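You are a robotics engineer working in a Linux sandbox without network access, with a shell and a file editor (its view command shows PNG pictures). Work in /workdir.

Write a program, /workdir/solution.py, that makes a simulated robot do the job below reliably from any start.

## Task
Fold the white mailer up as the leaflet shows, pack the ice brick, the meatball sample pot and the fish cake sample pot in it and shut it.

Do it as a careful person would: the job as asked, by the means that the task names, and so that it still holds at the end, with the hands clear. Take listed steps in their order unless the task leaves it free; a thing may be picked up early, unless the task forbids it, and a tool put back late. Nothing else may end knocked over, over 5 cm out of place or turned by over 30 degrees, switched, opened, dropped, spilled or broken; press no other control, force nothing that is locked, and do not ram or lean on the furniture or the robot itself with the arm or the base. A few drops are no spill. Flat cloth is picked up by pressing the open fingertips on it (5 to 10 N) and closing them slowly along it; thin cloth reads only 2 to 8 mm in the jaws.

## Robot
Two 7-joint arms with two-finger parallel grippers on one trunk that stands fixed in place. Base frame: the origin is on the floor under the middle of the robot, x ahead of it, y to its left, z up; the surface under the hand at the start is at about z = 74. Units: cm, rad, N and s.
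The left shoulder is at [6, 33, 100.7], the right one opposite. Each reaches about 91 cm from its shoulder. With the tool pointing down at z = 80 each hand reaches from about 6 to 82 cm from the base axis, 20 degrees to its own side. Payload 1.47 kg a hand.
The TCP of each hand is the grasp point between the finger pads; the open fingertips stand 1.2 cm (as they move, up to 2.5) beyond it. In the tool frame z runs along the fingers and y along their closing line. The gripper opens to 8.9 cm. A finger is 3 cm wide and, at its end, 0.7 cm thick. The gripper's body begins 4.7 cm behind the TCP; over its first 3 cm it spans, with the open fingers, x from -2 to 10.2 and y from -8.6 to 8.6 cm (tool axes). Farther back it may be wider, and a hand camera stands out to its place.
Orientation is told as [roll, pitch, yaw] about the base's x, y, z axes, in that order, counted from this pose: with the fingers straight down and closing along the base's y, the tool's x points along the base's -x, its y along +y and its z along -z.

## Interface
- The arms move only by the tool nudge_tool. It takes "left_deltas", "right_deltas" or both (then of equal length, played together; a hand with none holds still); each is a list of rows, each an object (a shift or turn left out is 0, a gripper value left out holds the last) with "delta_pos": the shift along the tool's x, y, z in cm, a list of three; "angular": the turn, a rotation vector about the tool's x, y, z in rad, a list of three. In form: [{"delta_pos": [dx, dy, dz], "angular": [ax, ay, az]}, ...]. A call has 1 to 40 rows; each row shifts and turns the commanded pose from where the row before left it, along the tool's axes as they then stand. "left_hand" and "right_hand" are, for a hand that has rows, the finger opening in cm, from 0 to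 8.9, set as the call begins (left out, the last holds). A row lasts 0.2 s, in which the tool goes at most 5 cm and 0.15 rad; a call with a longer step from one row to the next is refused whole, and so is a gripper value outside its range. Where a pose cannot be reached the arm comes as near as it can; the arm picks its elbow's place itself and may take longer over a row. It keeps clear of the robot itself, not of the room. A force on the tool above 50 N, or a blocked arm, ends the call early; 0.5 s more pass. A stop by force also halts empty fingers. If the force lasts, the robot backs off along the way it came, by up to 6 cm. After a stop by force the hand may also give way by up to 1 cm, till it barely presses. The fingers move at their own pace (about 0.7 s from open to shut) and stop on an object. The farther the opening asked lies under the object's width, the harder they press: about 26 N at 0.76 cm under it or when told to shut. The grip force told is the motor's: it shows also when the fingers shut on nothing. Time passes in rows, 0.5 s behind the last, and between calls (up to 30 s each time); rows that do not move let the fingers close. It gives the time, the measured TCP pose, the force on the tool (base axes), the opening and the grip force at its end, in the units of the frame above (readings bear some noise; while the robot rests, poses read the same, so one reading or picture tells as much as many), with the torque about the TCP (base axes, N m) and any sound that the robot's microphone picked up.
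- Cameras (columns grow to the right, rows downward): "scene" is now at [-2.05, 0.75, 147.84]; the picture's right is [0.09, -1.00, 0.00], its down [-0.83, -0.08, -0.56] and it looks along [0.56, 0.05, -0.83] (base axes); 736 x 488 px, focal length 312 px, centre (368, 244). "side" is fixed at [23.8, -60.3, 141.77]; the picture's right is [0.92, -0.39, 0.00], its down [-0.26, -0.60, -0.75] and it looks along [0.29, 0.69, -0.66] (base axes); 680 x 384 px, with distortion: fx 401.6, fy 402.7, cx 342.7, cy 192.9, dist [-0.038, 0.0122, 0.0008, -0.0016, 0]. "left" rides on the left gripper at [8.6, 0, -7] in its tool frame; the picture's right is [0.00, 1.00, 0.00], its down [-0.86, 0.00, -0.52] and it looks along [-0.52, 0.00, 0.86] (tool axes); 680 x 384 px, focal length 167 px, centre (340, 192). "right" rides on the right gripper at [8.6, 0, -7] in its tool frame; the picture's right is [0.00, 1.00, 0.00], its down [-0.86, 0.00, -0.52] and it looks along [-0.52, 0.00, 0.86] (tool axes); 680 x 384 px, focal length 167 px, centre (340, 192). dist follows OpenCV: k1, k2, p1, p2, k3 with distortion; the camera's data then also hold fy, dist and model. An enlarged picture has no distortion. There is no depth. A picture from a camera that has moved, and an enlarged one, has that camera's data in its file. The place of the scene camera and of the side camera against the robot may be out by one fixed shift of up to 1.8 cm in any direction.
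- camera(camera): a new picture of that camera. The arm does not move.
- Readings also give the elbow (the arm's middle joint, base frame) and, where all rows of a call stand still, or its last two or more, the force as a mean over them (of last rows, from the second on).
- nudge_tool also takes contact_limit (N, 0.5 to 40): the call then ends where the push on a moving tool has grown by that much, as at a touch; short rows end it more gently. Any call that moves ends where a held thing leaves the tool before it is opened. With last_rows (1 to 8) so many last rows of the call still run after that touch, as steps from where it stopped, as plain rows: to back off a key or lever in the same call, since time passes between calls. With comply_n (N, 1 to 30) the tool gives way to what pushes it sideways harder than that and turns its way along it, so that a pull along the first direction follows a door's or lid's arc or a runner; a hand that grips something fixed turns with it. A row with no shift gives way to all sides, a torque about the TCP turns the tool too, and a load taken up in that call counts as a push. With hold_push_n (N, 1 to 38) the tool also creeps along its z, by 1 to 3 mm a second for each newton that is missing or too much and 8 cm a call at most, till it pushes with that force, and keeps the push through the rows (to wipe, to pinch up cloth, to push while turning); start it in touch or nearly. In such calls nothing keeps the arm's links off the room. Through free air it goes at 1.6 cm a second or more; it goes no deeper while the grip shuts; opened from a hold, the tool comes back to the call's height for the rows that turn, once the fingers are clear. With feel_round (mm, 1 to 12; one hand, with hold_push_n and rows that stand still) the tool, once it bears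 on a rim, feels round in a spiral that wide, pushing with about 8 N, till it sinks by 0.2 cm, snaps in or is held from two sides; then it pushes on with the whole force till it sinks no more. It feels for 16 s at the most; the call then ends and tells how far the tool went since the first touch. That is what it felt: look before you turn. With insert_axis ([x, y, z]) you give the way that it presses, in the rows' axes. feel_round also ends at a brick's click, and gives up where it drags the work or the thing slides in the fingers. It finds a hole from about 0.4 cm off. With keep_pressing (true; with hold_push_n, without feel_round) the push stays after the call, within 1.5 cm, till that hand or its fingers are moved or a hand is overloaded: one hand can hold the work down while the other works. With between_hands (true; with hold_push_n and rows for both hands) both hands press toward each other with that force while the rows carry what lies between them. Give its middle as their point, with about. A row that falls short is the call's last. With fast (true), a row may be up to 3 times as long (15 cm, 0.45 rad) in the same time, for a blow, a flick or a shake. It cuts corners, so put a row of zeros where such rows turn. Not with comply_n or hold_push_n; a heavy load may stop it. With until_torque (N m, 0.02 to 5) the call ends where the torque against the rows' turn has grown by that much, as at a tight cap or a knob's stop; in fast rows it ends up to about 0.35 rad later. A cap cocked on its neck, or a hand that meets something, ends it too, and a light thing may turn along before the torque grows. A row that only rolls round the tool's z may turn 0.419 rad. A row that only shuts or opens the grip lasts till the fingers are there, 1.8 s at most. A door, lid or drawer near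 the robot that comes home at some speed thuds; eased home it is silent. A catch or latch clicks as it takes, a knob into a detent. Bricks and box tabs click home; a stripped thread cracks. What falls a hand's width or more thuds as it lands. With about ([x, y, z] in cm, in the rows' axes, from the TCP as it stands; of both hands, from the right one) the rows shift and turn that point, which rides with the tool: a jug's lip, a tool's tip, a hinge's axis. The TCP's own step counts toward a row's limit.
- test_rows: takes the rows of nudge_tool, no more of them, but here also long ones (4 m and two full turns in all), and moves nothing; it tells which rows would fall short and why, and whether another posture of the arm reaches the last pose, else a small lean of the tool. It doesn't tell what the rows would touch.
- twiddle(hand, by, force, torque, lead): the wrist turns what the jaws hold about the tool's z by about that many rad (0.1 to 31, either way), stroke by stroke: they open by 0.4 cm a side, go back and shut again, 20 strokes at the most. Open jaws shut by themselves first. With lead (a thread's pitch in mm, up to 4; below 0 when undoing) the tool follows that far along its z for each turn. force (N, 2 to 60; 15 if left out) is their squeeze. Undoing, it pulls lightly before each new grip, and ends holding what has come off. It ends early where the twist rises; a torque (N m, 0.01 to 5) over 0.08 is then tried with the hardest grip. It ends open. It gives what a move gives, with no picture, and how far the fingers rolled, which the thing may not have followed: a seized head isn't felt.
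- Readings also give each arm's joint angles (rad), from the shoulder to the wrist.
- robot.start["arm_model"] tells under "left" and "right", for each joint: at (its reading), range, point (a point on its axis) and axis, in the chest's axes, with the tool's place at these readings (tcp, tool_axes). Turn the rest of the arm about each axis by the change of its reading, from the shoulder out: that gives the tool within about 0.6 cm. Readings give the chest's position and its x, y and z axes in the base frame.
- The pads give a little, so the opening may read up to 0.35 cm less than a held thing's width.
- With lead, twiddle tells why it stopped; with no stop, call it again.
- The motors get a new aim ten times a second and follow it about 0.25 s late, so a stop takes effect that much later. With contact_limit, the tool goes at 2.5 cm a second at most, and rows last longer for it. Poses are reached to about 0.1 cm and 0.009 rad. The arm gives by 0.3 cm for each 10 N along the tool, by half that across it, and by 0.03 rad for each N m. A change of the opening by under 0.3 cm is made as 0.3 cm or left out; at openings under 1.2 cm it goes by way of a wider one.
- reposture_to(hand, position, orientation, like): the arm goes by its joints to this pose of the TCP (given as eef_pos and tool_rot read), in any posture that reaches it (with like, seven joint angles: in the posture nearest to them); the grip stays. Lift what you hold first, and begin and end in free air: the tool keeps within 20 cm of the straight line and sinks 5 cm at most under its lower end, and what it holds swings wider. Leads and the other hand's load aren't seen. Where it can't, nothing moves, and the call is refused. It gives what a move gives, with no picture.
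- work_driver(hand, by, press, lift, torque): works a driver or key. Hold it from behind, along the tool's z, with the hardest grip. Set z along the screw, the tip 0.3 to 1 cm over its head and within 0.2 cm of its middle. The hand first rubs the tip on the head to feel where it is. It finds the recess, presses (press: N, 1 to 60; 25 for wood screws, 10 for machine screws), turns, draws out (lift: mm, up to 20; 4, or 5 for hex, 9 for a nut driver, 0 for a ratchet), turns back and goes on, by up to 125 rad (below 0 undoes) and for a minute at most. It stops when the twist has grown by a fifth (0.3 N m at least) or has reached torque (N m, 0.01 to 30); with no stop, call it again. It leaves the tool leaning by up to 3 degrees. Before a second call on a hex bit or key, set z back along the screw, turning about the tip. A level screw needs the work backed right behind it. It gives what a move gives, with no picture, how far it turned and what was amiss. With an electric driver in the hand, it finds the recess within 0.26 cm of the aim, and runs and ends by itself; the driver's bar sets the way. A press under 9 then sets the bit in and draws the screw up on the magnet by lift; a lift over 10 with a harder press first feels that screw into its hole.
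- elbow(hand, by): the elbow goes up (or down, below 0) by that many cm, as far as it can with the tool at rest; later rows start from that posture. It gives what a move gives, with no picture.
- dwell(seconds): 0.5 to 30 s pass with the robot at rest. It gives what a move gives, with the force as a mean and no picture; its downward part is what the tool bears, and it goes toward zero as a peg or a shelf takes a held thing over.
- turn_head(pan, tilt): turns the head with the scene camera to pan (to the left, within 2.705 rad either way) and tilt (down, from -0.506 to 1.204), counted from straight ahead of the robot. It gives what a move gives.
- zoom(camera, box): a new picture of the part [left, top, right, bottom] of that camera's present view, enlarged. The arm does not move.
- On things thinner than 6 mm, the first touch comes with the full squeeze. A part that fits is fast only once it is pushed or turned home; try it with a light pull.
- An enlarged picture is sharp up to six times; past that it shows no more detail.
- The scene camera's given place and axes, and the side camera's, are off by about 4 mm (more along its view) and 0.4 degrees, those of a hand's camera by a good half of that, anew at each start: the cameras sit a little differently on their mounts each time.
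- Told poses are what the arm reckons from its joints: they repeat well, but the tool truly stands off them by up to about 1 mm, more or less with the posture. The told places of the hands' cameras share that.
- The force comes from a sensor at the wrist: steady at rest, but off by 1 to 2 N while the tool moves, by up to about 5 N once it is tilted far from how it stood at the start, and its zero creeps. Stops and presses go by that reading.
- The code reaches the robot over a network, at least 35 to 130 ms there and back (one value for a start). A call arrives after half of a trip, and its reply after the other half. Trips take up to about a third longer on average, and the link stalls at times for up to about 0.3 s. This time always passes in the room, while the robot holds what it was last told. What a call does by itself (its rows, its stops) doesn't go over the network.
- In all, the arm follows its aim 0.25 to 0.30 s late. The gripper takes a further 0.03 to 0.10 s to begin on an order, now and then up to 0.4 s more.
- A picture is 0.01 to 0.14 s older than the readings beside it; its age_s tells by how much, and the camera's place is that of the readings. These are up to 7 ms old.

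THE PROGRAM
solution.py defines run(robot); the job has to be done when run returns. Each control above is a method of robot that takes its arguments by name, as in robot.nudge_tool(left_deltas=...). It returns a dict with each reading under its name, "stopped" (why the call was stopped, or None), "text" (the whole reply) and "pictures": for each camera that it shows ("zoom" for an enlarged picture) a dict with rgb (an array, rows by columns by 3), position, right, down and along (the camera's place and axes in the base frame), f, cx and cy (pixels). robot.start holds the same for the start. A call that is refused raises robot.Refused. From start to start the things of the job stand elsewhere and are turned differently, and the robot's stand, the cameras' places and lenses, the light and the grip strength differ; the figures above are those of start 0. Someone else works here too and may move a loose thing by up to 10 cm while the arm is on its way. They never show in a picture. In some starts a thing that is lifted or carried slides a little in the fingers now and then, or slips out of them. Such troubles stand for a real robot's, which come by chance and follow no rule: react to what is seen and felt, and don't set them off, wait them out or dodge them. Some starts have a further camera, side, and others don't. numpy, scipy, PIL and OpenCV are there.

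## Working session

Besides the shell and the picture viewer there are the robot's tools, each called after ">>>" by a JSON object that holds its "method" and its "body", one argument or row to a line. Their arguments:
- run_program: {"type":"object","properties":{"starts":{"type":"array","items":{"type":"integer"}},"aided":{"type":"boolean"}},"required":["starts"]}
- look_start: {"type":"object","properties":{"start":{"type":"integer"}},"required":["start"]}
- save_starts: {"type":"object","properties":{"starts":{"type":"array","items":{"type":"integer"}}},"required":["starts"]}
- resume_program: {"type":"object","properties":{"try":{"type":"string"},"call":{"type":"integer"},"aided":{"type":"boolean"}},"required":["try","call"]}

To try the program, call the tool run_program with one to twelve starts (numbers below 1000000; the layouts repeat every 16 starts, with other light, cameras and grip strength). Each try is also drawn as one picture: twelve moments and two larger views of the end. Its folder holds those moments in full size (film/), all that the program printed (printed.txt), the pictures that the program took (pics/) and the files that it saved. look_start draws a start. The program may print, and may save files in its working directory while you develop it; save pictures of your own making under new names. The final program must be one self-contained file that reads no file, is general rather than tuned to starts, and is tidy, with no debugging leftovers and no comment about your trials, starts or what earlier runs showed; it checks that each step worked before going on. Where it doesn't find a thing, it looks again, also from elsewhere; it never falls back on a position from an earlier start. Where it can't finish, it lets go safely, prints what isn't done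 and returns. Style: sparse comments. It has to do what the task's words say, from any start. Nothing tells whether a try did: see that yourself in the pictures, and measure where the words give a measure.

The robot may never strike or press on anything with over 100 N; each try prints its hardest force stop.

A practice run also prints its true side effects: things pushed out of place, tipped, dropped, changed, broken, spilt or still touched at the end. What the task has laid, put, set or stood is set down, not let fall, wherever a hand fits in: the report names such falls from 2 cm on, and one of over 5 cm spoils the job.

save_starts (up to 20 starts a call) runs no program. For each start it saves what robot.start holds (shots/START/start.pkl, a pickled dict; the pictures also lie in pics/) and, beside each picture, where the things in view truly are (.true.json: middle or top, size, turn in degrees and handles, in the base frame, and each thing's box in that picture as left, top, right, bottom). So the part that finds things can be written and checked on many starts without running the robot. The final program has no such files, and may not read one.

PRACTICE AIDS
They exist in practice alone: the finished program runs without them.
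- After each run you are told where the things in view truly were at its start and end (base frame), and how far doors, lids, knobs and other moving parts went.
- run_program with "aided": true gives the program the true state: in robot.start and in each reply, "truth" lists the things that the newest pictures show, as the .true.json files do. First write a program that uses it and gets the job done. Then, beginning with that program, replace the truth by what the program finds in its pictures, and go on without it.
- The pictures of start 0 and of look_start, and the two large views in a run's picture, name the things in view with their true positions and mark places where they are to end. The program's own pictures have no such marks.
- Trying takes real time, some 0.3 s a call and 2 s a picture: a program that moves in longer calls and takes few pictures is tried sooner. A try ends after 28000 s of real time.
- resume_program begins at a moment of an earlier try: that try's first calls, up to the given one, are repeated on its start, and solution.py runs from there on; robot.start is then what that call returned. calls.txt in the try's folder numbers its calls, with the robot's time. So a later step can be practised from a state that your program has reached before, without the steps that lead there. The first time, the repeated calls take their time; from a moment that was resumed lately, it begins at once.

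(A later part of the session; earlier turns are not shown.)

```bash
cd /workdir && cat src/e_shut.py src/b_model.py src/z_dev.py; cat dev/mk.sh dev/r.sh dev/t1.py dev/edl.py
```

```text
LID_HINGE = (5.15, 5.44)
LID = 9.96


def level_pose(hand, box, point, roll=0):
    """The hand lies level and points in from its own side, the camera up or rolled toward the front."""
    out = box.u * hand.side
    return hand.pose(point, -out * cos(roll) - box.v * sin(roll), out * 90)


def pinch_level(hand, box, point, roll):
    out = box.u * hand.side
    hand.rest = level_pose(hand, box, point, roll)
    hand.go(shifted(hand.rest, out * 14 + UP * 6), shifted(hand.rest, out * 9), width=5)
    hand.go(hand.rest, step=2)
    hand.grip(0)
    hand.go(shifted(hand.rest, UP * -0.4), step=0.4)
    sh(hand.arms, f'pinched {hand.width}')


def release_level(hand, box):
    hand.go(hand.rest, step=0.4)
    hand.grip(2.5)
    hand.by(box.u * hand.side * 10, step=2.5)


def fold_tuck(hand, box, overfold):
    out = box.u * hand.side

    def pose(angle, off=0.):
        along = UP * cos(angle) - box.v * sin(angle)
        normal = box.v * cos(angle) + UP * sin(angle)
        corner = np.interp(angle, (85, 95), (1.5, -1.5))
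        point = box(hand.side * 2, 5.15, 5.44 + LID) + along * np.interp(angle, (85, 95), (3.9, 3.1)) + normal * (CARD / 2 + off)
        return hand.pose(point, -box.v, out * 15, (corner, 0, TIP))

    hand.go(shifted(pose(0, 2), out * 14 + UP * 5), shifted(pose(0, 2), UP * 4), width=0)
    hand.go(pose(0, 2), step=2)
    hand.go(*sweep(pose, 0, 85), *sweep(pose, 95, overfold), step=0.9)
    sh(hand.arms, 'tuck')
    hand.arms.dwell(8)
    hand.go(*sweep(pose, overfold, 95), shifted(pose(95), UP * 5), step=1.2)
    hand.by(out * 18)
    sh(hand.arms, 'rel')


def fold_wing(hand, box, overfold):
    out = box.u * hand.side

    def pose(angle, off=0.):
        along = out * cos(angle) - box.v * sin(angle)
        normal = out * sin(angle) + box.v * cos(angle)
        corner = np.interp(angle, (85, 95), (0.4, -0.4))
        point = box(hand.side * 8.17, 5.15, 11.3) + along * 3.4 + normal * (CARD / 2 + off) + box.v * corner
        return level_pose(hand, box, point)

    hand.go(shifted(pose(0, 2), out * 12 + UP * 6), shifted(pose(0, 2), out * 5), width=0)
    hand.go(pose(0, 2), step=2)
    hand.go(*sweep(pose, 0, overfold), step=0.9)
    sh(hand.arms, 'wing')
    hand.arms.dwell(8)
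    sh(hand.arms, 'dwelt')
    hand.go(*sweep(pose, overfold, 90), shifted(pose(90), out * 9), step=1.2)
    sh(hand.arms, 'rel')


def pinch_tuck(hand, box):
    pinch_level(hand, box, box(hand.side * 5.2, 5.15 - 2.7 * sin(80), 5.44 + LID + 2.7 * cos(80)), 80)


def release_tuck(hand, box):
    hand.go(hand.rest, step=0.4)
    hand.grip(1.4)
    hand.by((UP * cos(80) - box.v * sin(80)) * 5.5, box.u * hand.side * 10, step=1.5)
    sh(hand.arms, 'flaps')


def hold_side(hand, box):
    out = box.u * hand.side
    hand.go(hand.pose(box(hand.side * 17, -3.3, 11), -box.v, out * 55), width=0)
    hold_down(hand, box(hand.side * 8.62, -3.3, 5.4), -box.v, out * 55, 15)
    sh(hand.arms, 'hold')


def shut_lid(hand, box, start):
    """One finger brings the lid down while the other tips the tuck flap in behind the front wall."""
    def on_lid(lid, radius, off=CARD / 2):
        return box(0, *LID_HINGE) + (UP * cos(lid) - box.v * sin(lid)) * radius + (box.v * cos(lid) + UP * sin(lid)) * off

    def on_tuck(lid, tuck):
        a = lid + tuck
        return on_lid(lid, LID, 0) + (UP * cos(a) - box.v * sin(a)) * 2.2 + (box.v * cos(a) + UP * sin(a)) * CARD / 2

    def pose(lid, width, lean=0., off=CARD / 2):
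        rear = width / 2 + np.interp(lid - lean, (85, 95), (0, 0.4))
        return hand.pose(on_lid(lid, 6, off), box.u * hand.side, -box.v * lean, (0, -hand.side * rear, reach(width)))

    def straddle(lid, tuck):
        line = on_tuck(lid, tuck) - on_lid(lid, 6)
        return np.linalg.norm(line), -np.degrees(np.arcsin(unit(line)[2]))

    def lowering(lid, off=CARD / 2):
        return pose(lid, 8.9, -10 * lid / 45, off)

    hand.go(shifted(lowering(start, 1.5), box.u * hand.side * 12 + UP * 9), shifted(lowering(start, 1.5), UP * 7), width=8.9)
    hand.go(lowering(start, 1.5), step=2)
    hand.go(*sweep(lowering, start, 45), step=0.8)
    sh(hand.arms, 'lid 45')
    for tuck in (60, 80, 95, 107):
        width, lean = straddle(45, tuck)
        hand.go(pose(45, width, lean), width=width, step=0.5, settle=2)
        sh(hand.arms, f'tuck {tuck} {width:.1f} {lean:.0f}')
    for lid in (54, 63, 70, 77):
        hand.go(pose(lid, *straddle(lid, 107)), step=0.6, settle=1)
        sh(hand.arms, f'lid {lid}')
    for width in (5.5, 7):
        hand.go(pose(77, width, 10), width=width, step=0.6)
    sh(hand.arms, 'opened')
    for lid in (82, 87, 90, 93, 95):
        hand.go(pose(lid, 7, 0), step=0.5, settle=1)
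        sh(hand.arms, f'lid {lid}')
    hand.by(UP * 8)
    sh(hand.arms, 'released')


def mirrored(half):
    return half + [(-u, v) for u, v in reversed(half)]


def blank_panels():
    """Each panel of the flat blank: its parent, the way it points, its crease's distance and its outline."""
    panels = {
        'floor': (None, (0, 0), 0, mirrored([(9.33, -5.15), (9.33, 5.15)])),
        'front': ('floor', (0, -1), 5.15, mirrored([(1.1, -10.44), (9.1, -10.44), (9.1, -5.15)])),
        'back': ('floor', (0, 1), 5.15, mirrored([(9.1, 5.15), (9.1, 10.45)])),
        'lid': ('back', (0, 1), 10.45, mirrored([(8.3, 10.45), (8.3, 20.41)])),
        'tuck': ('lid', (0, 1), 20.41, mirrored([(7.75, 20.41), (7.75, 22.7), (7.57, 23.6), (7.08, 24.35), (6.33, 24.85), (5.45, 25.02)]))}
    ear = [(9, 5.45), (13.4, 5.45), (13.8, 5.85), (13.8, 8.68), (11.3, 10.1), (9, 10.22)]
    sided = {
        'front ear': ('front', 9, [(u, -v) for u, v in ear]),
        'back ear': ('back', 9, ear),
        'wing': ('lid', 8.17, [(8.17, 10.65), (9.2, 10.95), (10.4, 11.8), (11.5, 13.1), (12.6, 14.9), (12.6, 18.15), (8.17, 19.65)]),
        'outer': ('floor', 9.33, [(9.33, -5.27), (14.64, -5.27), (14.64, 5.27), (9.33, 5.27)]),
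        'top': ('outer', 14.64, [(14.64, -4.87), (15.32, -4.85), (15.32, 4.85), (14.64, 4.87)]),
        'inner': ('top', 15.32, [(15.32, -4.85), (20.47, -4.58), (20.47, 4.58), (15.32, 4.85)])}
    for s in (1, -1):
        for name, (parent, crease, outline) in sided.items():
            panels[name, s] = (parent if parent in panels else (parent, s), (s, 0), crease, [(s * u, v) for u, v in outline])
    return panels


PANELS = blank_panels()


class Mailer:
    """Where the mailer stands and how far each of its creases is folded."""

    def __init__(self, frame, angles=None):
        self.frame = frame
        self.angles = dict(angles or dict.fromkeys(PANELS, 0.))

    def placements(self):
        """For each panel, the turn and shift that take its flat (u, v, 0) to its mid-plane in the base frame."""
        placed = {None: (self.frame.axes, self.frame(0, 0, CARD / 2))}
        for name, (parent, way, crease, _) in PANELS.items():
            rot, shift = placed[parent]
            fold = turn(np.array([way[1], -way[0], 0.]) * self.angles[name])
            pivot = np.array([*way, 0.]) * crease
            placed[name] = rot @ fold, shift + rot @ (pivot - fold @ pivot)
        del placed[None]
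        return placed

    def corners(self):
        return np.vstack([np.array(PANELS[name][3]) @ rot[:, :2].T + shift for name, (rot, shift) in self.placements().items()])

    def surface(self):
        flat = grid(21, 25.2, 0.7)
        return np.vstack([flat[within(PANELS[name][3], flat[:, :2], 0.3)] @ rot.T + shift for name, (rot, shift) in self.placements().items()])


class Thing:
    def __init__(self, name, hues, width, length, height):
        self.name, self.hues, self.width, self.length, self.height = name, hues, width, length, height


BRICK = Thing('ice brick', (195, 235), 5.2, 7.5, 2.0)
MEATBALL = Thing('meatball sample pot', (140, 190), 4.6, 4.6, 2.2)
FISH_CAKE = Thing('fish cake sample pot', (8, 45), 4.6, 4.6, 2.2)
THINGS = (BRICK, MEATBALL, FISH_CAKE)


import builtins,pickle,traceback
np.set_printoptions(precision=2,suppress=True,linewidth=200)
_log=open('log.txt','w')
def print(*a,**k):
    builtins.print(*a,file=_log,**k);_log.flush()
T={}
_note=Arms.note
CALLS=[BASE-1]
STATES={}
MODEL={};LASTQ={}
def sing(name,q):
    m=MODEL[name];R=np.eye(3);t=np.zeros(3);P=[];W=[]
    for a,p,w,qq in zip(m['at'],m['point'],m['axis'],q):
        p=R@np.array(p)+t;w=R@np.array(w);P.append(p);W.append(w)
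        r=Rotation.from_rotvec(w*(qq-a)).as_matrix();R=r@R;t=r@(t-p)+p
    x=R@np.array(m['tcp'])+t
    return np.linalg.svd(np.array([np.r_[np.cross(w,x-p),w*20] for p,w in zip(P,W)]))[1][-1]
def _n(self,r):
    CALLS[0]+=1
    for t in r.get('truth',None) or []:
        if isinstance(t,dict): T[t['name'].replace('white mailer ','')]=dict(t,call=CALLS[0])
    ex=[l for l in r.get('text','').split('\n') if 'heard' in l]
    if ex: print(CALLS[0],'NOTE',ex)
    for n in ('left','right'):
        q=r.get(n+'_joint angles')
        if q is not None and MODEL:
            q=np.array(q);sv=sing(n,q);lim=np.array(MODEL[n]['range']);mg=np.min(np.r_[q-lim[:,0],lim[:,1]-q])
            if (sv<3.5 or mg<.08) and np.abs(q-LASTQ.get(n,0)).max()>.05: print(CALLS[0],'SING',n,'%.1f'%sv,q);LASTQ[n]=q
    if r.get('stopped') and 'as was asked' not in r['stopped']: print(CALLS[0],'STOP',r['stopped'][:100])
    return _note(self,r)
Arms.note=_n
NAMES={'front':'front wall','back':'back wall','lid':'lid','tuck':'tuck flap'}
for _s,_w in ((1,'right'),(-1,'left')):
    for _k,_v in {'front ear':'front ear','back ear':'back ear','wing':'lid wing','outer':'outer wall','top':'wall top','inner':'inner wall'}.items(): NAMES[_k,_s]=f'{_w} {_v}'
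def short(k): return ''.join(w[0] for w in k.split()).upper() if k!='lid' else 'lid'
def sh(A,tag='',only=None):
    if not VERBOSE: return
    m=T.get('white mailer',{})
    print(CALLS[0],tag,'L',A.left.read('contact_force').round(1),'R',A.right.read('contact_force').round(1),m.get('centre'),m.get('yaw'),m.get('tilt'),' '.join('%s=%.0f'%(short(k),v['now']) for k,v in sorted(T.items()) if 'now' in v and abs(v['now'])>2 and v['call']==CALLS[0] and (only is None or short(k) in only)))
def bw(): return ''
DATA=[]
_close,_whole,_track,_spot=Eyes.close,Eyes.whole,Eyes.track,Eyes.spot
def _rec(f):
    def g(self,camera,*a):
        v=f(self,camera,*a);v.key=(CALLS[0],camera);return v
    return g
Eyes.close=_rec(_close);Eyes.whole=_rec(_whole)
def _t(self,m,creases,cameras):
    c0=CALLS[0];before=(m.frame.origin.copy(),m.frame.yaw,dict(m.angles));err=None
    try: _track(self,m,creases,cameras)
    except Trouble as e: err=e
    t=T.get('white mailer')
    DATA.append(dict(calls=(c0,CALLS[0]),before=before,creases=creases,cameras=cameras,errors=copy.deepcopy(self.errors),truth=copy.deepcopy(T)))
    sup=np.sum(list(m.support.values()),0)
    s=f'{CALLS[0]} look {m.frame.origin[:2]} {m.frame.yaw:.1f} q={sup[0]/max(sup[1],1):.2f}'
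    if t:
        d=m.frame.origin[:2]-t['centre'][:2];s+=f' err {d} {wrap(m.frame.yaw-t["yaw"]):.1f}'
    for k in creases:
        u=T.get(NAMES[k]);s+=f' {short(NAMES[k])}={m.angles[k]:.0f}'+(f'({u["now"]:.0f}{"" if u["call"]>c0 else "?"})' if u else '')+'[%d/%d]'%m.support[k]
    odd=err or sup[0]/max(sup[1],1)<.42 or not t or np.linalg.norm(d)>.3 or abs(wrap(m.frame.yaw-t["yaw"]))>1.2 or any(NAMES[k] in T and T[NAMES[k]]['call']>c0 and abs(T[NAMES[k]]['now']-m.angles[k])>3.5 for k in creases) or CALLS[0]-c0>len(cameras)
    print('!!' if odd else '..',s,err or '')
    if t and CHEAT:
        if np.linalg.norm(d)>.35 or err: m.frame=Frame(*t['centre'][:2],m.frame.origin[2],t['yaw']);print('CHEAT pose')
        for k in creases:
            u=T.get(NAMES[k])
            if u and u['call']>c0 and abs(u['now']-m.angles[k])>6: m.angles[k]=u['now'];print('CHEAT',k)
    elif err: raise err
Eyes.track=_t
def _s(self,thing,views,*a):
    r=_spot(self,thing,views,*a);t=T.get(thing.name)
    print('!!' if t and r and np.linalg.norm(r[0][:2]-t['centre'][:2])>.45 and len(views)==1 else '..',CALLS[0],'spot',thing.name[:4],r and (r[0][:2],round(heading(r[1]))),t and r and ('err',r[0][:2]-t['centre'][:2],t['yaw']))
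    return r
Eyes.spot=_s
_cal=Eyes.calibrate
def _c(self,m):
    _cal(self,m);t=T.get('white mailer');print('calibrated',self.errors,m.frame.origin,m.frame.yaw,t and (t['centre'],t['yaw']))
Eyes.calibrate=_c
def keep(J,stage):
    A=J.arms
    STATES[CALLS[0]]=pickle.dumps((stage,[(h.goal,h.rest,h.zero) for h in A.hands],T,A.table,J.eyes.errors,
        {k:(dict(vars(v[0]),rgb=None,grey=None,slopes={},error=None),v[1],v[2]) for k,v in J.eyes.mounts.items()},
        (J.box.origin,J.box.yaw,J.angles),{t.name:p for t,p in J.places.items()},
        {k:((v.origin,v.yaw) if isinstance(v,Frame) else v.astype(np.float16) if k=='top' else v) for k,v in vars(J).items() if k not in('arms','eyes','mailer','places')}))
def restore(J):
    A=J.arms
    stage,hs,t,A.table,errors,mounts,(o,y,an),pl,extra=pickle.loads(STATE);T.update(t)
    for h,(g,r,z) in zip(A.hands,hs): h.goal=g;h.rest=r;h.zero=z
    J.eyes.errors=errors
    for k,(d,a,b) in mounts.items():
        v=View.__new__(View);vars(v).update(d);v.error=errors[k];J.eyes.mounts[k]=v,a,b
    J.mailer=Mailer(Frame(*o,y),an);J.places={t:pl[t.name] for t in THINGS if t.name in pl}
    for k,v in extra.items(): setattr(J,k,Frame(*v[0],v[1]) if k.endswith('goal') else v.astype(float) if k=='top' else v)
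    return stage
def run(robot):
    J=Job(robot);stage=restore(J) if STATE else None
    MODEL.update(robot.start.get('arm_model',{}))
    J.arms.note(robot.start)
    try:
        if 'main' in globals(): main(J)
        else:
            for name,step in J.steps():
                if stage not in (None,name): continue
                stage=None;keep(J,name);print('==',name,CALLS[0],J.arms.last['t'])
                if name==STOP: break
                step()
    except Trouble as e: print('TROUBLE',e);sh(J.arms)
    except Exception: print(traceback.format_exc())
    keep(J,'end');pickle.dump(STATES,open('state.pkl','wb'));pickle.dump(DATA,open('looks.pkl','wb'))
#!/bin/bash
# mk.sh main [try call]
cd /workdir
( cat src/[a-y]_*.py; python3 - "$2" "$3" <<'P'
import sys,glob,pickle
st=None;n=int(sys.argv[2] or 0)
if sys.argv[1]:
    f=glob.glob(f'/workdir/runs/{sys.argv[1]}/state.pkl') or glob.glob(f'/workdir/runs/{sys.argv[1]}*/state.pkl')
    if f: st=pickle.load(open(f[0],'rb')).get(n)
    if st is None: print('no state',file=sys.stderr)
print(f'\nBASE={n}\nSTATE={st!r}')
P
cat src/z_dev.py dev/$1.py ) > solution.py; python3 -m py_compile solution.py; rm -f /tmp/a.png
#!/bin/bash
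# r.sh run_glob [from-pattern] [n]   (A=zzz shows all looks)
for d in /workdir/runs/$1; do echo "#### $(basename $d)"
grep -v -E "^touch|^resumed|^calib|^levels|NOTE.*click|^${A:-\.\.}" $d/log.txt | sed -e 's/array//g' -e 's/np.float64//g' -e 's/, 74\.[12]\]/]/' -e "s/  */ /g" -e "s/\[ /[/g" -e "s/ \]/]/g" | cut -c1-${W:-220} | sed -n "/${2:-.}/,\$p" | head -${3:-200} | awk '/^==/{printf "%s%s:%s ", (p?"":"== "), $2, $(NF-1); p=1; next} {if(p)print ""; p=0; print} END{if(p)print ""}'
done
VERBOSE=True;CHEAT=False;STOP=None
def main(J):
    for x in J.arms.hands: x.goal=x.measured()
    box=Frame(53.77,-.14,J.arms.table,89.4);s=1;far=9.47
    left,h=J.arms.hands
    h.rest=h.pose(box(-5.5,-5.15,1.2),-box.u)
    def st(tag): print(tag,h.width,h.read('grasp_force'),h.read('wrist_torque'),h.measured()-h.rest,T['white mailer']['centre'],T['white mailer'].get('tilt'),h.read('contact_force'))
    st('start')
    for k in range(2):
        h.go(h.rest,step=.7,settle=1);st('rest')
        for a in (2,4,6,9):
            h.go(tilted(h.rest, box(-s * far, 0), -box.v * s * a), step=0.7,settle=1);st(a)
        h.go(h.rest,step=.5);h.grip(2.5);h.grip(0);st('regrip')
import re
def sub(f,a,b):
    s=open(f).read(); assert s.count(a)==1,(f,a,s.count(a)); open(f,'w').write(s.replace(a,b))
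def between(f,a,b,new):
    s=open(f).read(); i=s.index(a); j=s.index(b,i+1) if b else len(s); open(f,'w').write(s[:i]+new+s[j:])
```

```bash
cd /workdir && cat src/b_vision.py src/b_zeyes.py
```

```text
class View:
    """A picture and its camera. `error` is the camera's true shift and turn, in its own axes."""

    def __init__(self, camera, picture, error):
        self.camera, self.error = camera, error
        self.rgb = np.ascontiguousarray(picture['rgb'], np.uint8)
        self.told = np.array(picture['position']), np.array([picture[k] for k in ('right', 'down', 'along')])
        self.f, self.centre = picture['f'], np.array([picture['cx'], picture['cy']]) - 0.5
        self.size = np.array(self.rgb.shape[1::-1])
        self.grey = cv2.GaussianBlur(self.rgb.mean(2).astype(np.float32), (0, 0), 0.9)
        self.slopes = {}

    @property
    def position(self):
        return self.told[0] + self.error[:3] @ self.told[1]

    @property
    def axes(self):
        return turn(self.error[3:]) @ self.told[1]

    def project(self, points):
        d = (points - self.position) @ self.axes.T
        return self.centre + self.f * d[..., :2] / np.maximum(d[..., 2:], 1)

    def scale(self, points):
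        return self.f / np.maximum((points - self.position) @ self.axes[2], 1)

    def on_level(self, pixels, z):
        rays = np.concatenate([(pixels - self.centre) / self.f, np.ones(pixels.shape[:-1] + (1,))], -1) @ self.axes
        return self.position + rays * (z - self.position[2]) / np.minimum(rays[..., 2:], -1e-3)

    def shows(self, pixels, margin=3):
        return np.all((pixels > margin) & (pixels < self.size - 1 - margin), -1)

    def edginess(self, pixels, normals, falling, blur):
        """From -1 to 1: how clearly an edge crosses `normals`; where `falling`, it has to go from bright to dark."""
        blur = max(round(blur), 1)
        if blur not in self.slopes:
            soft = cv2.GaussianBlur(np.log(self.grey + 20), (0, 0), blur)
            slope = np.stack(np.gradient(soft)[::-1], -1) * blur
            self.slopes[blur] = slope / (np.linalg.norm(slope, axis=-1, keepdims=True) + 0.04)
        at = np.clip(np.rint(pixels).astype(int), 0, self.size - 1)
        slope = self.slopes[blur][at[..., 1], at[..., 0]]
        fall = -(slope * normals).sum(-1)
        size = np.linalg.norm(slope, axis=-1) + 1e-6
        return np.where(falling, fall, 2 * fall ** 2 / size - size) * self.shows(pixels)


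def within(outline, points, margin=0.):
    """Whether the points lie in the convex outline, grown by `margin`."""
    corners = np.array(outline)
    return (points @ sides(corners).T - (corners * sides(corners)).sum(1)).max(-1) < margin


def sides(corners):
    along = np.roll(corners, -1, 0) - corners
    normals = along[:, ::-1] * [1, -1] / np.linalg.norm(along, axis=1, keepdims=True)
    return normals * np.sign(((corners - corners.mean(0)) * normals).sum(1, keepdims=True))


def rim_samples():
    """Points round every panel: panel, flat place, outward normal, and the panel beyond if it is a crease."""
    samples = []
    for i, (*_, outline) in enumerate(PANELS.values()):
        corners = np.array(outline)
        for a, b, normal in zip(corners, np.roll(corners, -1, 0), sides(corners)):
            count = int(np.linalg.norm(b - a) / 0.6)
            for point in a + (b - a) * (np.arange(count)[:, None] + 0.5) / max(count, 1):
                beyond = [j for j, (*_, other) in enumerate(PANELS.values()) if j != i and within(other, point + normal * 0.05)]
                if abs(point[0]) > 1.2 or point[1] > -10:
                    samples.append((i, (*point, 0), (*normal, 0), beyond[0] if beyond else -1))
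    return [np.array(column) for column in zip(*samples)]


PANEL, FLAT, NORMAL, BEYOND = rim_samples()


class Outline:
    """The edges of the mailer's faces that a view should show."""

    def __init__(self, mailer, view):
        self.view = view
        rots, shifts = map(np.array, zip(*mailer.placements().values()))
        eyes = np.einsum('pij,pi->pj', rots, view.position - shifts)
        facing = np.sign(eyes[:, 2])
        flat = FLAT + (NORMAL * (BEYOND >= 0)[:, None] + UP * facing[PANEL, None]) * CARD / 2
        points = np.einsum('nij,nj->ni', rots[PANEL], flat) + shifts[PANEL]
        seen = (BEYOND < 0) | (facing[PANEL] < 0) & (facing[BEYOND] > 0)
        seen &= (np.abs(eyes[:, 2]) > 0.12 * np.linalg.norm(eyes, axis=1))[PANEL] & view.shows(view.project(points))
        for j, (*_, outline) in enumerate(PANELS.values()):
            local = (points - shifts[j]) @ rots[j]
            part = local[:, 2:] / (local[:, 2:] - eyes[j, 2])
            seen &= ~((part[:, 0] > 0) & (part[:, 0] < 1) & (PANEL != j) & (BEYOND != j)
                      & within(outline, (local + (eyes[j] - local) * part)[:, :2], 0.15))
        self.panel, self.flat, self.points = PANEL[seen], flat[seen], points[seen]
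        self.outward = np.einsum('nij,nj->ni', rots[self.panel], NORMAL[seen])
        self.along = np.cross(self.outward, rots[self.panel, :, 2])
        self.scale = view.scale(self.points)
        # Card is brighter than its own cut edge, and from the head flat card is brighter than the table.
        rays = view.position - self.points
        cut = (self.outward * rays).sum(1) / np.linalg.norm(rays, axis=1) * CARD * self.scale
        self.falling = (BEYOND[seen] < 0) & (cut > 1) | (rots[self.panel, 2, 2] > 0.9) & (view.camera == 'scene')

    def in_picture(self, rot=np.eye(3), shift=0):
        pixels, ahead, out = (self.view.project((self.points + d * 0.1) @ rot.T + shift) for d in (0, self.along, self.outward))
        normals = (ahead - pixels)[..., ::-1] * [1, -1]
        normals *= np.sign(((out - pixels) * normals).sum(-1, keepdims=True)) / (np.linalg.norm(normals, axis=-1, keepdims=True) + 1e-9)
        return pixels, normals

    def evidence(self, blur, *placing):
        return self.view.edginess(*self.in_picture(*placing), self.falling, blur * np.median(self.scale) if len(self.scale) else 1)

    def match(self, reach):
        """Looks up to `reach` across each edge for a step in brightness."""
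        pixels, self.normals = self.in_picture()
        span = np.maximum(self.scale * reach, 2.5)[:, None]
        steps = np.arange(-int(span.max(initial=0)) - 3, int(span.max(initial=0)) + 4)
        line = pixels[:, None] + self.normals[:, None] * steps[:, None]
        profile = sum(ndimage.map_coordinates(self.view.grey, (line + self.normals[:, None, ::-1] * [k, -k]).T[::-1], order=1, mode='nearest').T
                      for k in (-1.5, 0, 1.5))
        fall = profile[:, :-2] - profile[:, 2:]
        fall = np.where(self.falling[:, None], fall, np.abs(fall))
        strength = np.minimum(fall / (np.maximum(profile[:, :-2], profile[:, 2:]) + 30), 0.2)[:, 1:-1]
        peak = (fall[:, 1:-1] >= fall[:, :-2]) & (fall[:, 1:-1] > fall[:, 2:]) & (strength > 0.035) & (np.abs(steps[2:-2]) <= span)
        best = np.argmax(peak * strength * np.exp(-(steps[2:-2] / span) ** 2), 1)
        row = np.arange(len(best))
        a, b, c = (fall[row, best + k] for k in range(3))
        self.found = peak[row, best]
        self.target = pixels + self.normals * (steps[2 + best] + 0.5 * (a - c) / np.minimum(a - 2 * b + c, -1e-6))[:, None]

    def misses(self, placements):
        rots, shifts = placements
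        points = np.einsum('nij,nj->ni', rots[self.panel], self.flat) + shifts[self.panel]
        return np.where(self.found, ((self.view.project(points) - self.target) * self.normals).sum(1) / self.scale, 0)


def fit(mailer, views, creases=(), cameras=(), reaches=(1.0, 0.5, 0.3, 0.2)):
    """Moves the model, the named creases and the named cameras till the edges meet those in the views.
    Notes for each panel how many of its edge points should be seen and how many are."""
    errors = {view.camera: view.error for view in views if view.camera in cameras}
    start = np.r_[mailer.frame.origin[:2], mailer.frame.yaw, [mailer.angles[name] for name in creases]]
    prior = np.concatenate([start] + [np.zeros(6) for _ in errors])
    spread = np.concatenate([[5, 5, 20], [20] * len(creases)]
                            + [[1] * 3 + [0.4] * 3 if camera == 'scene' else [0.25] * 6 for camera in errors])
    x = np.concatenate([start, *errors.values()])

    def put(x):
        mailer.frame = Frame(*x[:2], mailer.frame.origin[2], x[2])
        mailer.angles.update(zip(creases, x[3:]))
        for error, values in zip(errors.values(), x[len(start):].reshape(-1, 6)):
            error[:] = values
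        return tuple(map(np.array, zip(*mailer.placements().values())))

    def misses(x):
        placements = put(x)
        return np.concatenate([outline.misses(placements) for outline in outlines])

    for reach in reaches:
        outlines = [Outline(mailer, view) for view in views]
        for outline in outlines:
            outline.match(reach)
        miss = misses(x)
        slope = np.array([(misses(x + d) - miss) / 0.01 for d in np.eye(len(x)) * 0.01]).T
        change = np.zeros(len(x))
        for tolerance in np.geomspace(reach, reach / 5, 6):
            weight = 1 / (1 + ((miss + slope @ change) / tolerance) ** 2) ** 2 / 0.1 ** 2
            change = -np.linalg.solve(slope.T * weight @ slope + np.diag(spread ** -2.), slope.T * weight @ miss + (x - prior) / spread ** 2)
        x = x + change
        put(x)
    met = (np.abs(misses(x)) < 0.11) & np.concatenate([outline.found for outline in outlines])
    panel = np.concatenate([outline.panel for outline in outlines])
    mailer.support = {name: (int(met[panel == i].sum()), int((panel == i).sum())) for i, name in enumerate(PANELS)}
    return met.sum() / max(len(met), 50)


def seek(mailer, views, span, turns):
    """Searches wide views for the mailer as it is folded, within `span` of its last place and at these turns."""
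    outlines, centre, shifts = [Outline(mailer, view) for view in views], mailer.frame.origin, grid(span, span, 1.5)
    for outline in outlines:
        for name in ('points', 'along', 'outward', 'falling'):
            setattr(outline, name, getattr(outline, name)[::3])
    ranked = []
    for angle in turns:
        rot = turn([0, 0, angle])
        scores = sum(outline.evidence(0.8, rot, (centre - rot @ centre + shifts)[:, None]).sum(1) for outline in outlines)
        ranked.append((scores.max(), angle, shifts[scores.argmax()]))
    ranked.sort(key=lambda entry: -entry[0])
    places = [Mailer(Frame(*(centre + shift), mailer.frame.yaw + angle), mailer.angles) for _, angle, shift in ranked[:6]]
    mailer.frame = max(places, key=lambda place: fit(place, views, reaches=(1.5, 1, 0.6, 0.4))).frame


def grid(x, y, step):
    return np.array([(a, b, 0) for a in np.arange(-x, x + 0.01, step) for b in np.arange(-y, y + 0.01, step)])


def scan(mailer, views, crease, angles):
    """Sets one crease to the angle that the views bear out best."""
    def score(angle):
        mailer.angles[crease] = angle
        return sum((Outline(mailer, view).evidence(0.2) - 0.3).sum() for view in views)

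    mailer.angles[crease] = max([mailer.angles[crease], *angles], key=score)


def solid(thing):
    """Points round the coloured part of a thing that stands on the origin with its length along x."""
    corner, rings = (0.6, {0.6: 0.6, 1.4: 0.6, 1.85: 0.4, 2: 0}) if thing is BRICK else (2.3, {1.6: 2.2, 2.15: 2.2})
    ways = np.array([(cos(a), sin(a)) for a in np.arange(7.5, 360, 15)])
    core = np.sign(ways) * (np.array([thing.length, thing.width]) / 2 - corner)
    return np.array([(*point, z) for z, radius in rings.items() for point in core + ways * radius])


def patches(view, hues, gap):
    """Outlines of the patches of these hues, with lettering up to `gap` pixels wide filled in."""
    hue, saturation, value = np.moveaxis(cv2.cvtColor(cv2.blur(view.rgb, (2, 2)).astype(np.float32) / 255, cv2.COLOR_RGB2HSV), -1, 0)
    for least, size in ((0.45, 3), (0.33, int(gap) | 1), (0.45, int(gap) | 1)):
        mask = ((hue > hues[0]) & (hue < hues[1]) & (saturation > least) & (value > 0.12)).astype(np.uint8)
        yield from cv2.findContours(cv2.morphologyEx(mask, cv2.MORPH_CLOSE, np.ones((size, size))), cv2.RETR_EXTERNAL, cv2.CHAIN_APPROX_SIMPLE)[0]


def sightings(thing, view, near, span):
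    """Patches of the thing's colour and shape round `near`: how well each fits, where it stands, and its long axis."""
    ways = np.array([(cos(a), sin(a)) for a in range(0, 360, 10)]).T
    shape, level, found = solid(thing), near[2], []
    for contour in patches(view, thing.hues, 1.4 * view.f / np.linalg.norm(near - view.position)):
        hull = cv2.convexHull(contour)[:, 0] - 0.5
        flat = view.on_level(hull, level + thing.height)[:, :2].astype(np.float32)
        if len(hull) < 5 or not 0.3 < cv2.contourArea(flat) / (thing.width * thing.length) < 2.5:
            continue
        centre, (a, b), angle = cv2.minAreaRect(flat)
        if np.any(np.abs(centre - near[:2]) > span):
            continue
        scale = view.scale(np.array([*centre, level]))

        def misses(x):
            pixels = view.project(shape @ turn([0, 0, x[2]]).T + [*x[:2], level])
            return ((pixels @ ways).max(0) - (hull @ ways).max(0) - 0.5) / scale

        best = min((optimize.least_squares(misses, [*centre, yaw], loss='cauchy', f_scale=0.15, x_scale=[1, 1, 15])
                    for yaw in ((angle, angle + 90) if thing is BRICK else (0,))), key=lambda result: result.cost)
        found.append((np.abs(best.fun).mean(), np.array([*best.x[:2], level]), turn([0, 0, wrap(2 * best.x[2]) / 2]) @ AHEAD))
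    return [entry for entry in found if entry[0] < 0.4]


def table_top(mailer, view):
    """The points of a 1 cm grid that lie on the bare table round the blank, and the x of its near edge."""
    points = grid(50, 70, 1).reshape(101, 141, 3) + [60, 0, mailer.frame.origin[2]]
    local, pixels = mailer.frame.local(points)[..., :2], view.project(points)
    blank = np.any([within(outline, local, 1) for *_, outline in PANELS.values()], 0)
    ring = ndimage.binary_dilation(blank, iterations=4) & ~blank & view.shows(pixels)
    colour = np.log(cv2.remap(cv2.blur(view.rgb, (3, 3)), pixels.astype(np.float32), None, cv2.INTER_LINEAR) + 5.)
    colour -= np.median(colour[ring], 0)
    light = colour.mean(-1)
    alike = view.shows(pixels) & (np.ptp(colour, axis=-1) < 0.22) & (light > -0.7) & (light < 0.45)
    labels, _ = ndimage.label(ndimage.binary_opening(alike & (ndimage.morphological_gradient(light, 2) < 0.2), iterations=2))
    top = (labels > 0) & (np.bincount(labels[ring], minlength=labels.max() + 1) > 0.08 * ring.sum())[labels]
    starts = np.bincount(top.argmax(0)[top.any(0)], minlength=3)
    return points[top & ~blank], points[np.convolve(starts, (1, 2, 1), 'same').argmax(), 0, 0] - 1


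class Eyes:
    def __init__(self, arms):
        self.arms = arms
        self.errors = {camera: np.zeros(6) for camera in ('scene', 'left', 'right')}
        self.mounts = {}

    def carrier(self, camera):
        if camera == 'scene':
            return np.zeros(3), np.eye(3)
        pose = getattr(self.arms, camera).measured()
        return tcp(pose), axes(pose)

    def whole(self, camera):
        view = View(camera, self.arms.note(self.arms.robot.camera(camera=camera))['pictures'][camera], self.errors[camera])
        place, rot = self.carrier(camera)
        self.mounts[camera] = view, (view.told[0] - place) @ rot, view.told[1] @ rot
        return view

    def close(self, camera, points):
        """An enlarged picture that holds these points."""
        view, offset, way = self.mounts[camera]
        place, rot = self.carrier(camera)
        view = copy.copy(view)
        view.told = place + rot @ offset, way @ rot.T
        pixels = view.project(points)
        low, high = np.clip(pixels.min(0), 0, view.size - 60), np.clip(pixels.max(0), 0, view.size)
        box = [int(n) for n in (*low, *np.maximum(high, low + 60))]
        return View(camera, self.arms.note(self.arms.robot.zoom(camera=camera, box=box))['pictures']['zoom'], self.errors[camera])

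    def round(self, mailer, camera, margin=3):
        return self.close(camera, (mailer.corners()[:, None] + grid(margin, margin, 2 * margin)).reshape(-1, 3))

    def track(self, mailer, creases, cameras):
        """Measures the mailer's place, and each of `creases` within its range of angles."""
        trials = []
        for again in (False, True):
            trial = Mailer(mailer.frame, mailer.angles)
            if again:
                seek(trial, [self.whole(camera) for camera in cameras], 13.5, np.arange(-40, 41, 5))
            views = [self.round(trial, camera) for camera in cameras]
            fit(trial, views, reaches=(1.2, 0.6))
            for name, (low, high) in creases.items():
                scan(trial, views, name, np.arange(low, high + 1, 1.5 if name == 'back' else 3))
            trials.append((fit(trial, views, list(creases), reaches=(0.8, 0.5, 0.3, 0.2)), trial))
            if trials[-1][0] > 0.48:
                break
        quality, trial = max(trials, key=lambda entry: entry[0])
        vars(mailer).update(vars(trial))
        if quality < 0.36:
            raise Trouble('the mailer is not to be seen')

    def calibrate(self, mailer):
        """Views of the flat blank from opposite sides tell how each camera sits on its mount."""
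        for _ in range(3):
            self.track(mailer, {}, ['scene'])
            before, views = mailer.corners(), []
            for hand in self.arms.hands:
                for camera in (AHEAD, np.cross(UP, AHEAD) * hand.side, -AHEAD):
                    hand.go(hand.pose(mailer.frame(0, 4, 22) + [0, 4 * hand.side, 0], camera), width=8.9)
                    self.arms.dwell(0.5)
                    views.append(self.round(mailer, hand.name, 1.5))
                hand.home()
            views.append(self.round(mailer, 'scene'))
            if fit(mailer, views[-1:]) > 0.5 and np.abs(mailer.corners() - before).max() < 0.2:
                fit(mailer, views, cameras=self.errors, reaches=(1, 0.6, 0.4, 0.3, 0.2))
                return
        raise Trouble('the blank does not lie still')

    def spot(self, thing, views, near, span):
        """Where the thing stands, at the level of `near` and within `span` of it in x and y, and its long axis; or None."""
        found = [entry for view in views for entry in sightings(thing, view, near, span)]
        return min(found, key=lambda entry: entry[0])[1:] if found else None
```

```bash
cd /workdir && ls runs | tail -12; for r in 071_start1 073* 074*; do dev/r.sh "$r" | tail -30; done; sed -n 265,300p runs/071_start1/calls.txt | cut -c1-220
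```

```text
068_start3
069_start3
070_start1
070_start7
070_start9
071_start1
071_start10
071_start4
071_start9
072_start10
073_start1
074_start1
#### 071_start1
== survey:0 
edge 44.0
== room:8 
park ice brick [64. -44. 74.]
park meatball sample pot [60. 45. 74.]
park fish cake sample pot [49. 44. 74.]
== place:48 
!! 61 look [56.4 0.77] 171.2 q=0.96 err [0.3 0.07] 0.2 
!! 72 look [54.96 0.13] 176.6 q=0.93 err [0.36 0.03] 0.6 
CHEAT pose
!! 83 look [55. 0.15] 176.6 q=0.95 err [0.3 0.05] 0.6 
== back:104 front:135 turn:157 ears:169 
!! 194 look [53.85 -0.18] 89.7 q=0.46 err [-0.05 0.02] -0.3 RBE=91(93)[12/25] RFE=89(90)[12/18] 
== sides:222 
TROUBLE the tab of a side wall does not click in
#### 073_start1
278 held L [-0.7 -0.2 -0.8] R [-0.8 0.9 15.] [53.8, -0.1] 89.0 0 BW=88 FW=90 LBE=89 LFE=89 LIW=91 LOW=90 LWT=88 RBE=93 RFE=90
280 tilt L [0.7 0.6 -3.4] R [0.7 1. 0.7] [53.8, -0.5] 90.0 0 BW=89 FW=90 LBE=89 LFE=89 LIW=91 LOW=90 LWT=88
283 down L [0.6 0.8 -3.5] R [0. 0.3 14.1] [53.9, -0.2] 89.0 0 BW=89 FW=90 LBE=89 LFE=89 LIW=91 LOW=90 LWT=88 RFE=90
286 raised L [-0.6 0.1 -0.7] R [0. 1. 14.5] [53.9, -0.2] 89.0 0 BW=89 FW=90 LBE=89 LFE=89 LIW=91 LOW=90 LWT=88 RBE=93 RFE=90
#### 074_start1
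start 0.29 25.4 [-0.53 0.03 0.08] [0.03 -0.05 0.01 0.04 0.11 -0.69] [53.8, -0.2] 0 [1.7 2.5 11.9]
rest 0.29 25.1 [-0.5 -0.04 0.08] [0.02 -0.09 0. -0.02 -0. -0.17] [53.8, -0.2] 0 [2.1 2.8 12.2]
2 0.29 24.6 [-0.49 -0.09 0.07] [0.01 -0.13 0.09 0.21 1.6 -0.3] [53.7, -0.3, 74.4] 2 [2.4 2.1 10.9]
4 0.29 24.8 [-0.59 -0.04 -0.01] [-0.02 -0.17 0.2 0.04 3.38 -0.15] [53.8, -0.3, 74.7] 3 [-0.1 1.9 11.6]
6 0.29 24.8 [-0.59 0.02 0.01] [-0.01 -0.26 0.34 -0.02 5.5 -0.17] [53.8, -0.3, 75.0] 6 [0.6 1.9 12.]
9 0.29 25.1 [-0.53 -0.02 0.02] [-0.01 -0.34 0.51 0.09 8.19 -0.19] [53.7, -0.4, 75.5] 8 [0.6 1.8 11.7]
regrip 0.29 24.9 [-0.09 0.05 -0.02] [-0.04 -0.18 0.02 -0.19 -0.23 -0.17] [53.7, -0.3] 0 [0.4 0.7 -0.8]
rest 0.29 24.5 [-0.12 0.02 -0.01] [-0.04 -0.18 0.02 -0.19 -0.23 -0.17] [53.7, -0.3] 0 [0.2 0.8 -0.8]
2 0.29 24.9 [-0.64 0.01 0.] [-0.05 -0.19 0.07 -0.19 1.37 -0.13] [53.7, -0.3, 74.4] 2 [0.2 1. 12.1]
4 0.29 24.7 [-0.63 0.07 0.] [-0.03 -0.26 0.2 -0.19 3.49 -0.16] [53.7, -0.3, 74.7] 4 [0.5 1.4 12.3]
6 0.29 24.4 [-0.63 0.1 -0.01] [-0.05 -0.32 0.32 -0.2 5.27 -0.3] [53.7, -0.4, 75.0] 5 [0.3 1.6 12.4]
9 0.29 25.3 [-0.53 0.05 -0.01] [-0.02 -0.39 0.48 -0.2 8.08 -0.23] [53.7, -0.4, 75.5] 8 [0.1 0.8 12.6]
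regrip 0.29 24.9 [-0.08 0.04 0.] [-0.01 -0.18 -0.04 -0.3 -0.23 -0.17] [53.8, -0.3] 0 [0.4 0.6 -0.8]
265 519.4 s nudge_tool
266 522.4 s nudge_tool
267 522.4 s zoom
268 522.5 s zoom
269 522.5 s zoom
270 527.3 s nudge_tool
271 528.9 s nudge_tool
272 530.4 s nudge_tool
273 532.2 s nudge_tool
274 533.8 s nudge_tool
275 535.0 s nudge_tool
276 536.2 s nudge_tool
277 536.2 s zoom
278 536.3 s zoom
279 538.9 s nudge_tool
280 541.1 s nudge_tool
281 543.0 s nudge_tool
282 544.5 s nudge_tool
283 546.1 s nudge_tool
284 553.1 s nudge_tool
285 554.7 s nudge_tool
286 556.9 s nudge_tool
287 556.9 s zoom
288 557.0 s zoom
289 559.9 s nudge_tool
290 563.3 s nudge_tool
291 565.1 s nudge_tool
292 567.9 s nudge_tool
293 572.6 s nudge_tool
294 573.7 s nudge_tool
295 574.6 s nudge_tool
296 575.6 s nudge_tool
297 576.6 s nudge_tool
298 577.6 s nudge_tool
299 578.6 s nudge_tool
300 579.6 s nudge_tool
```

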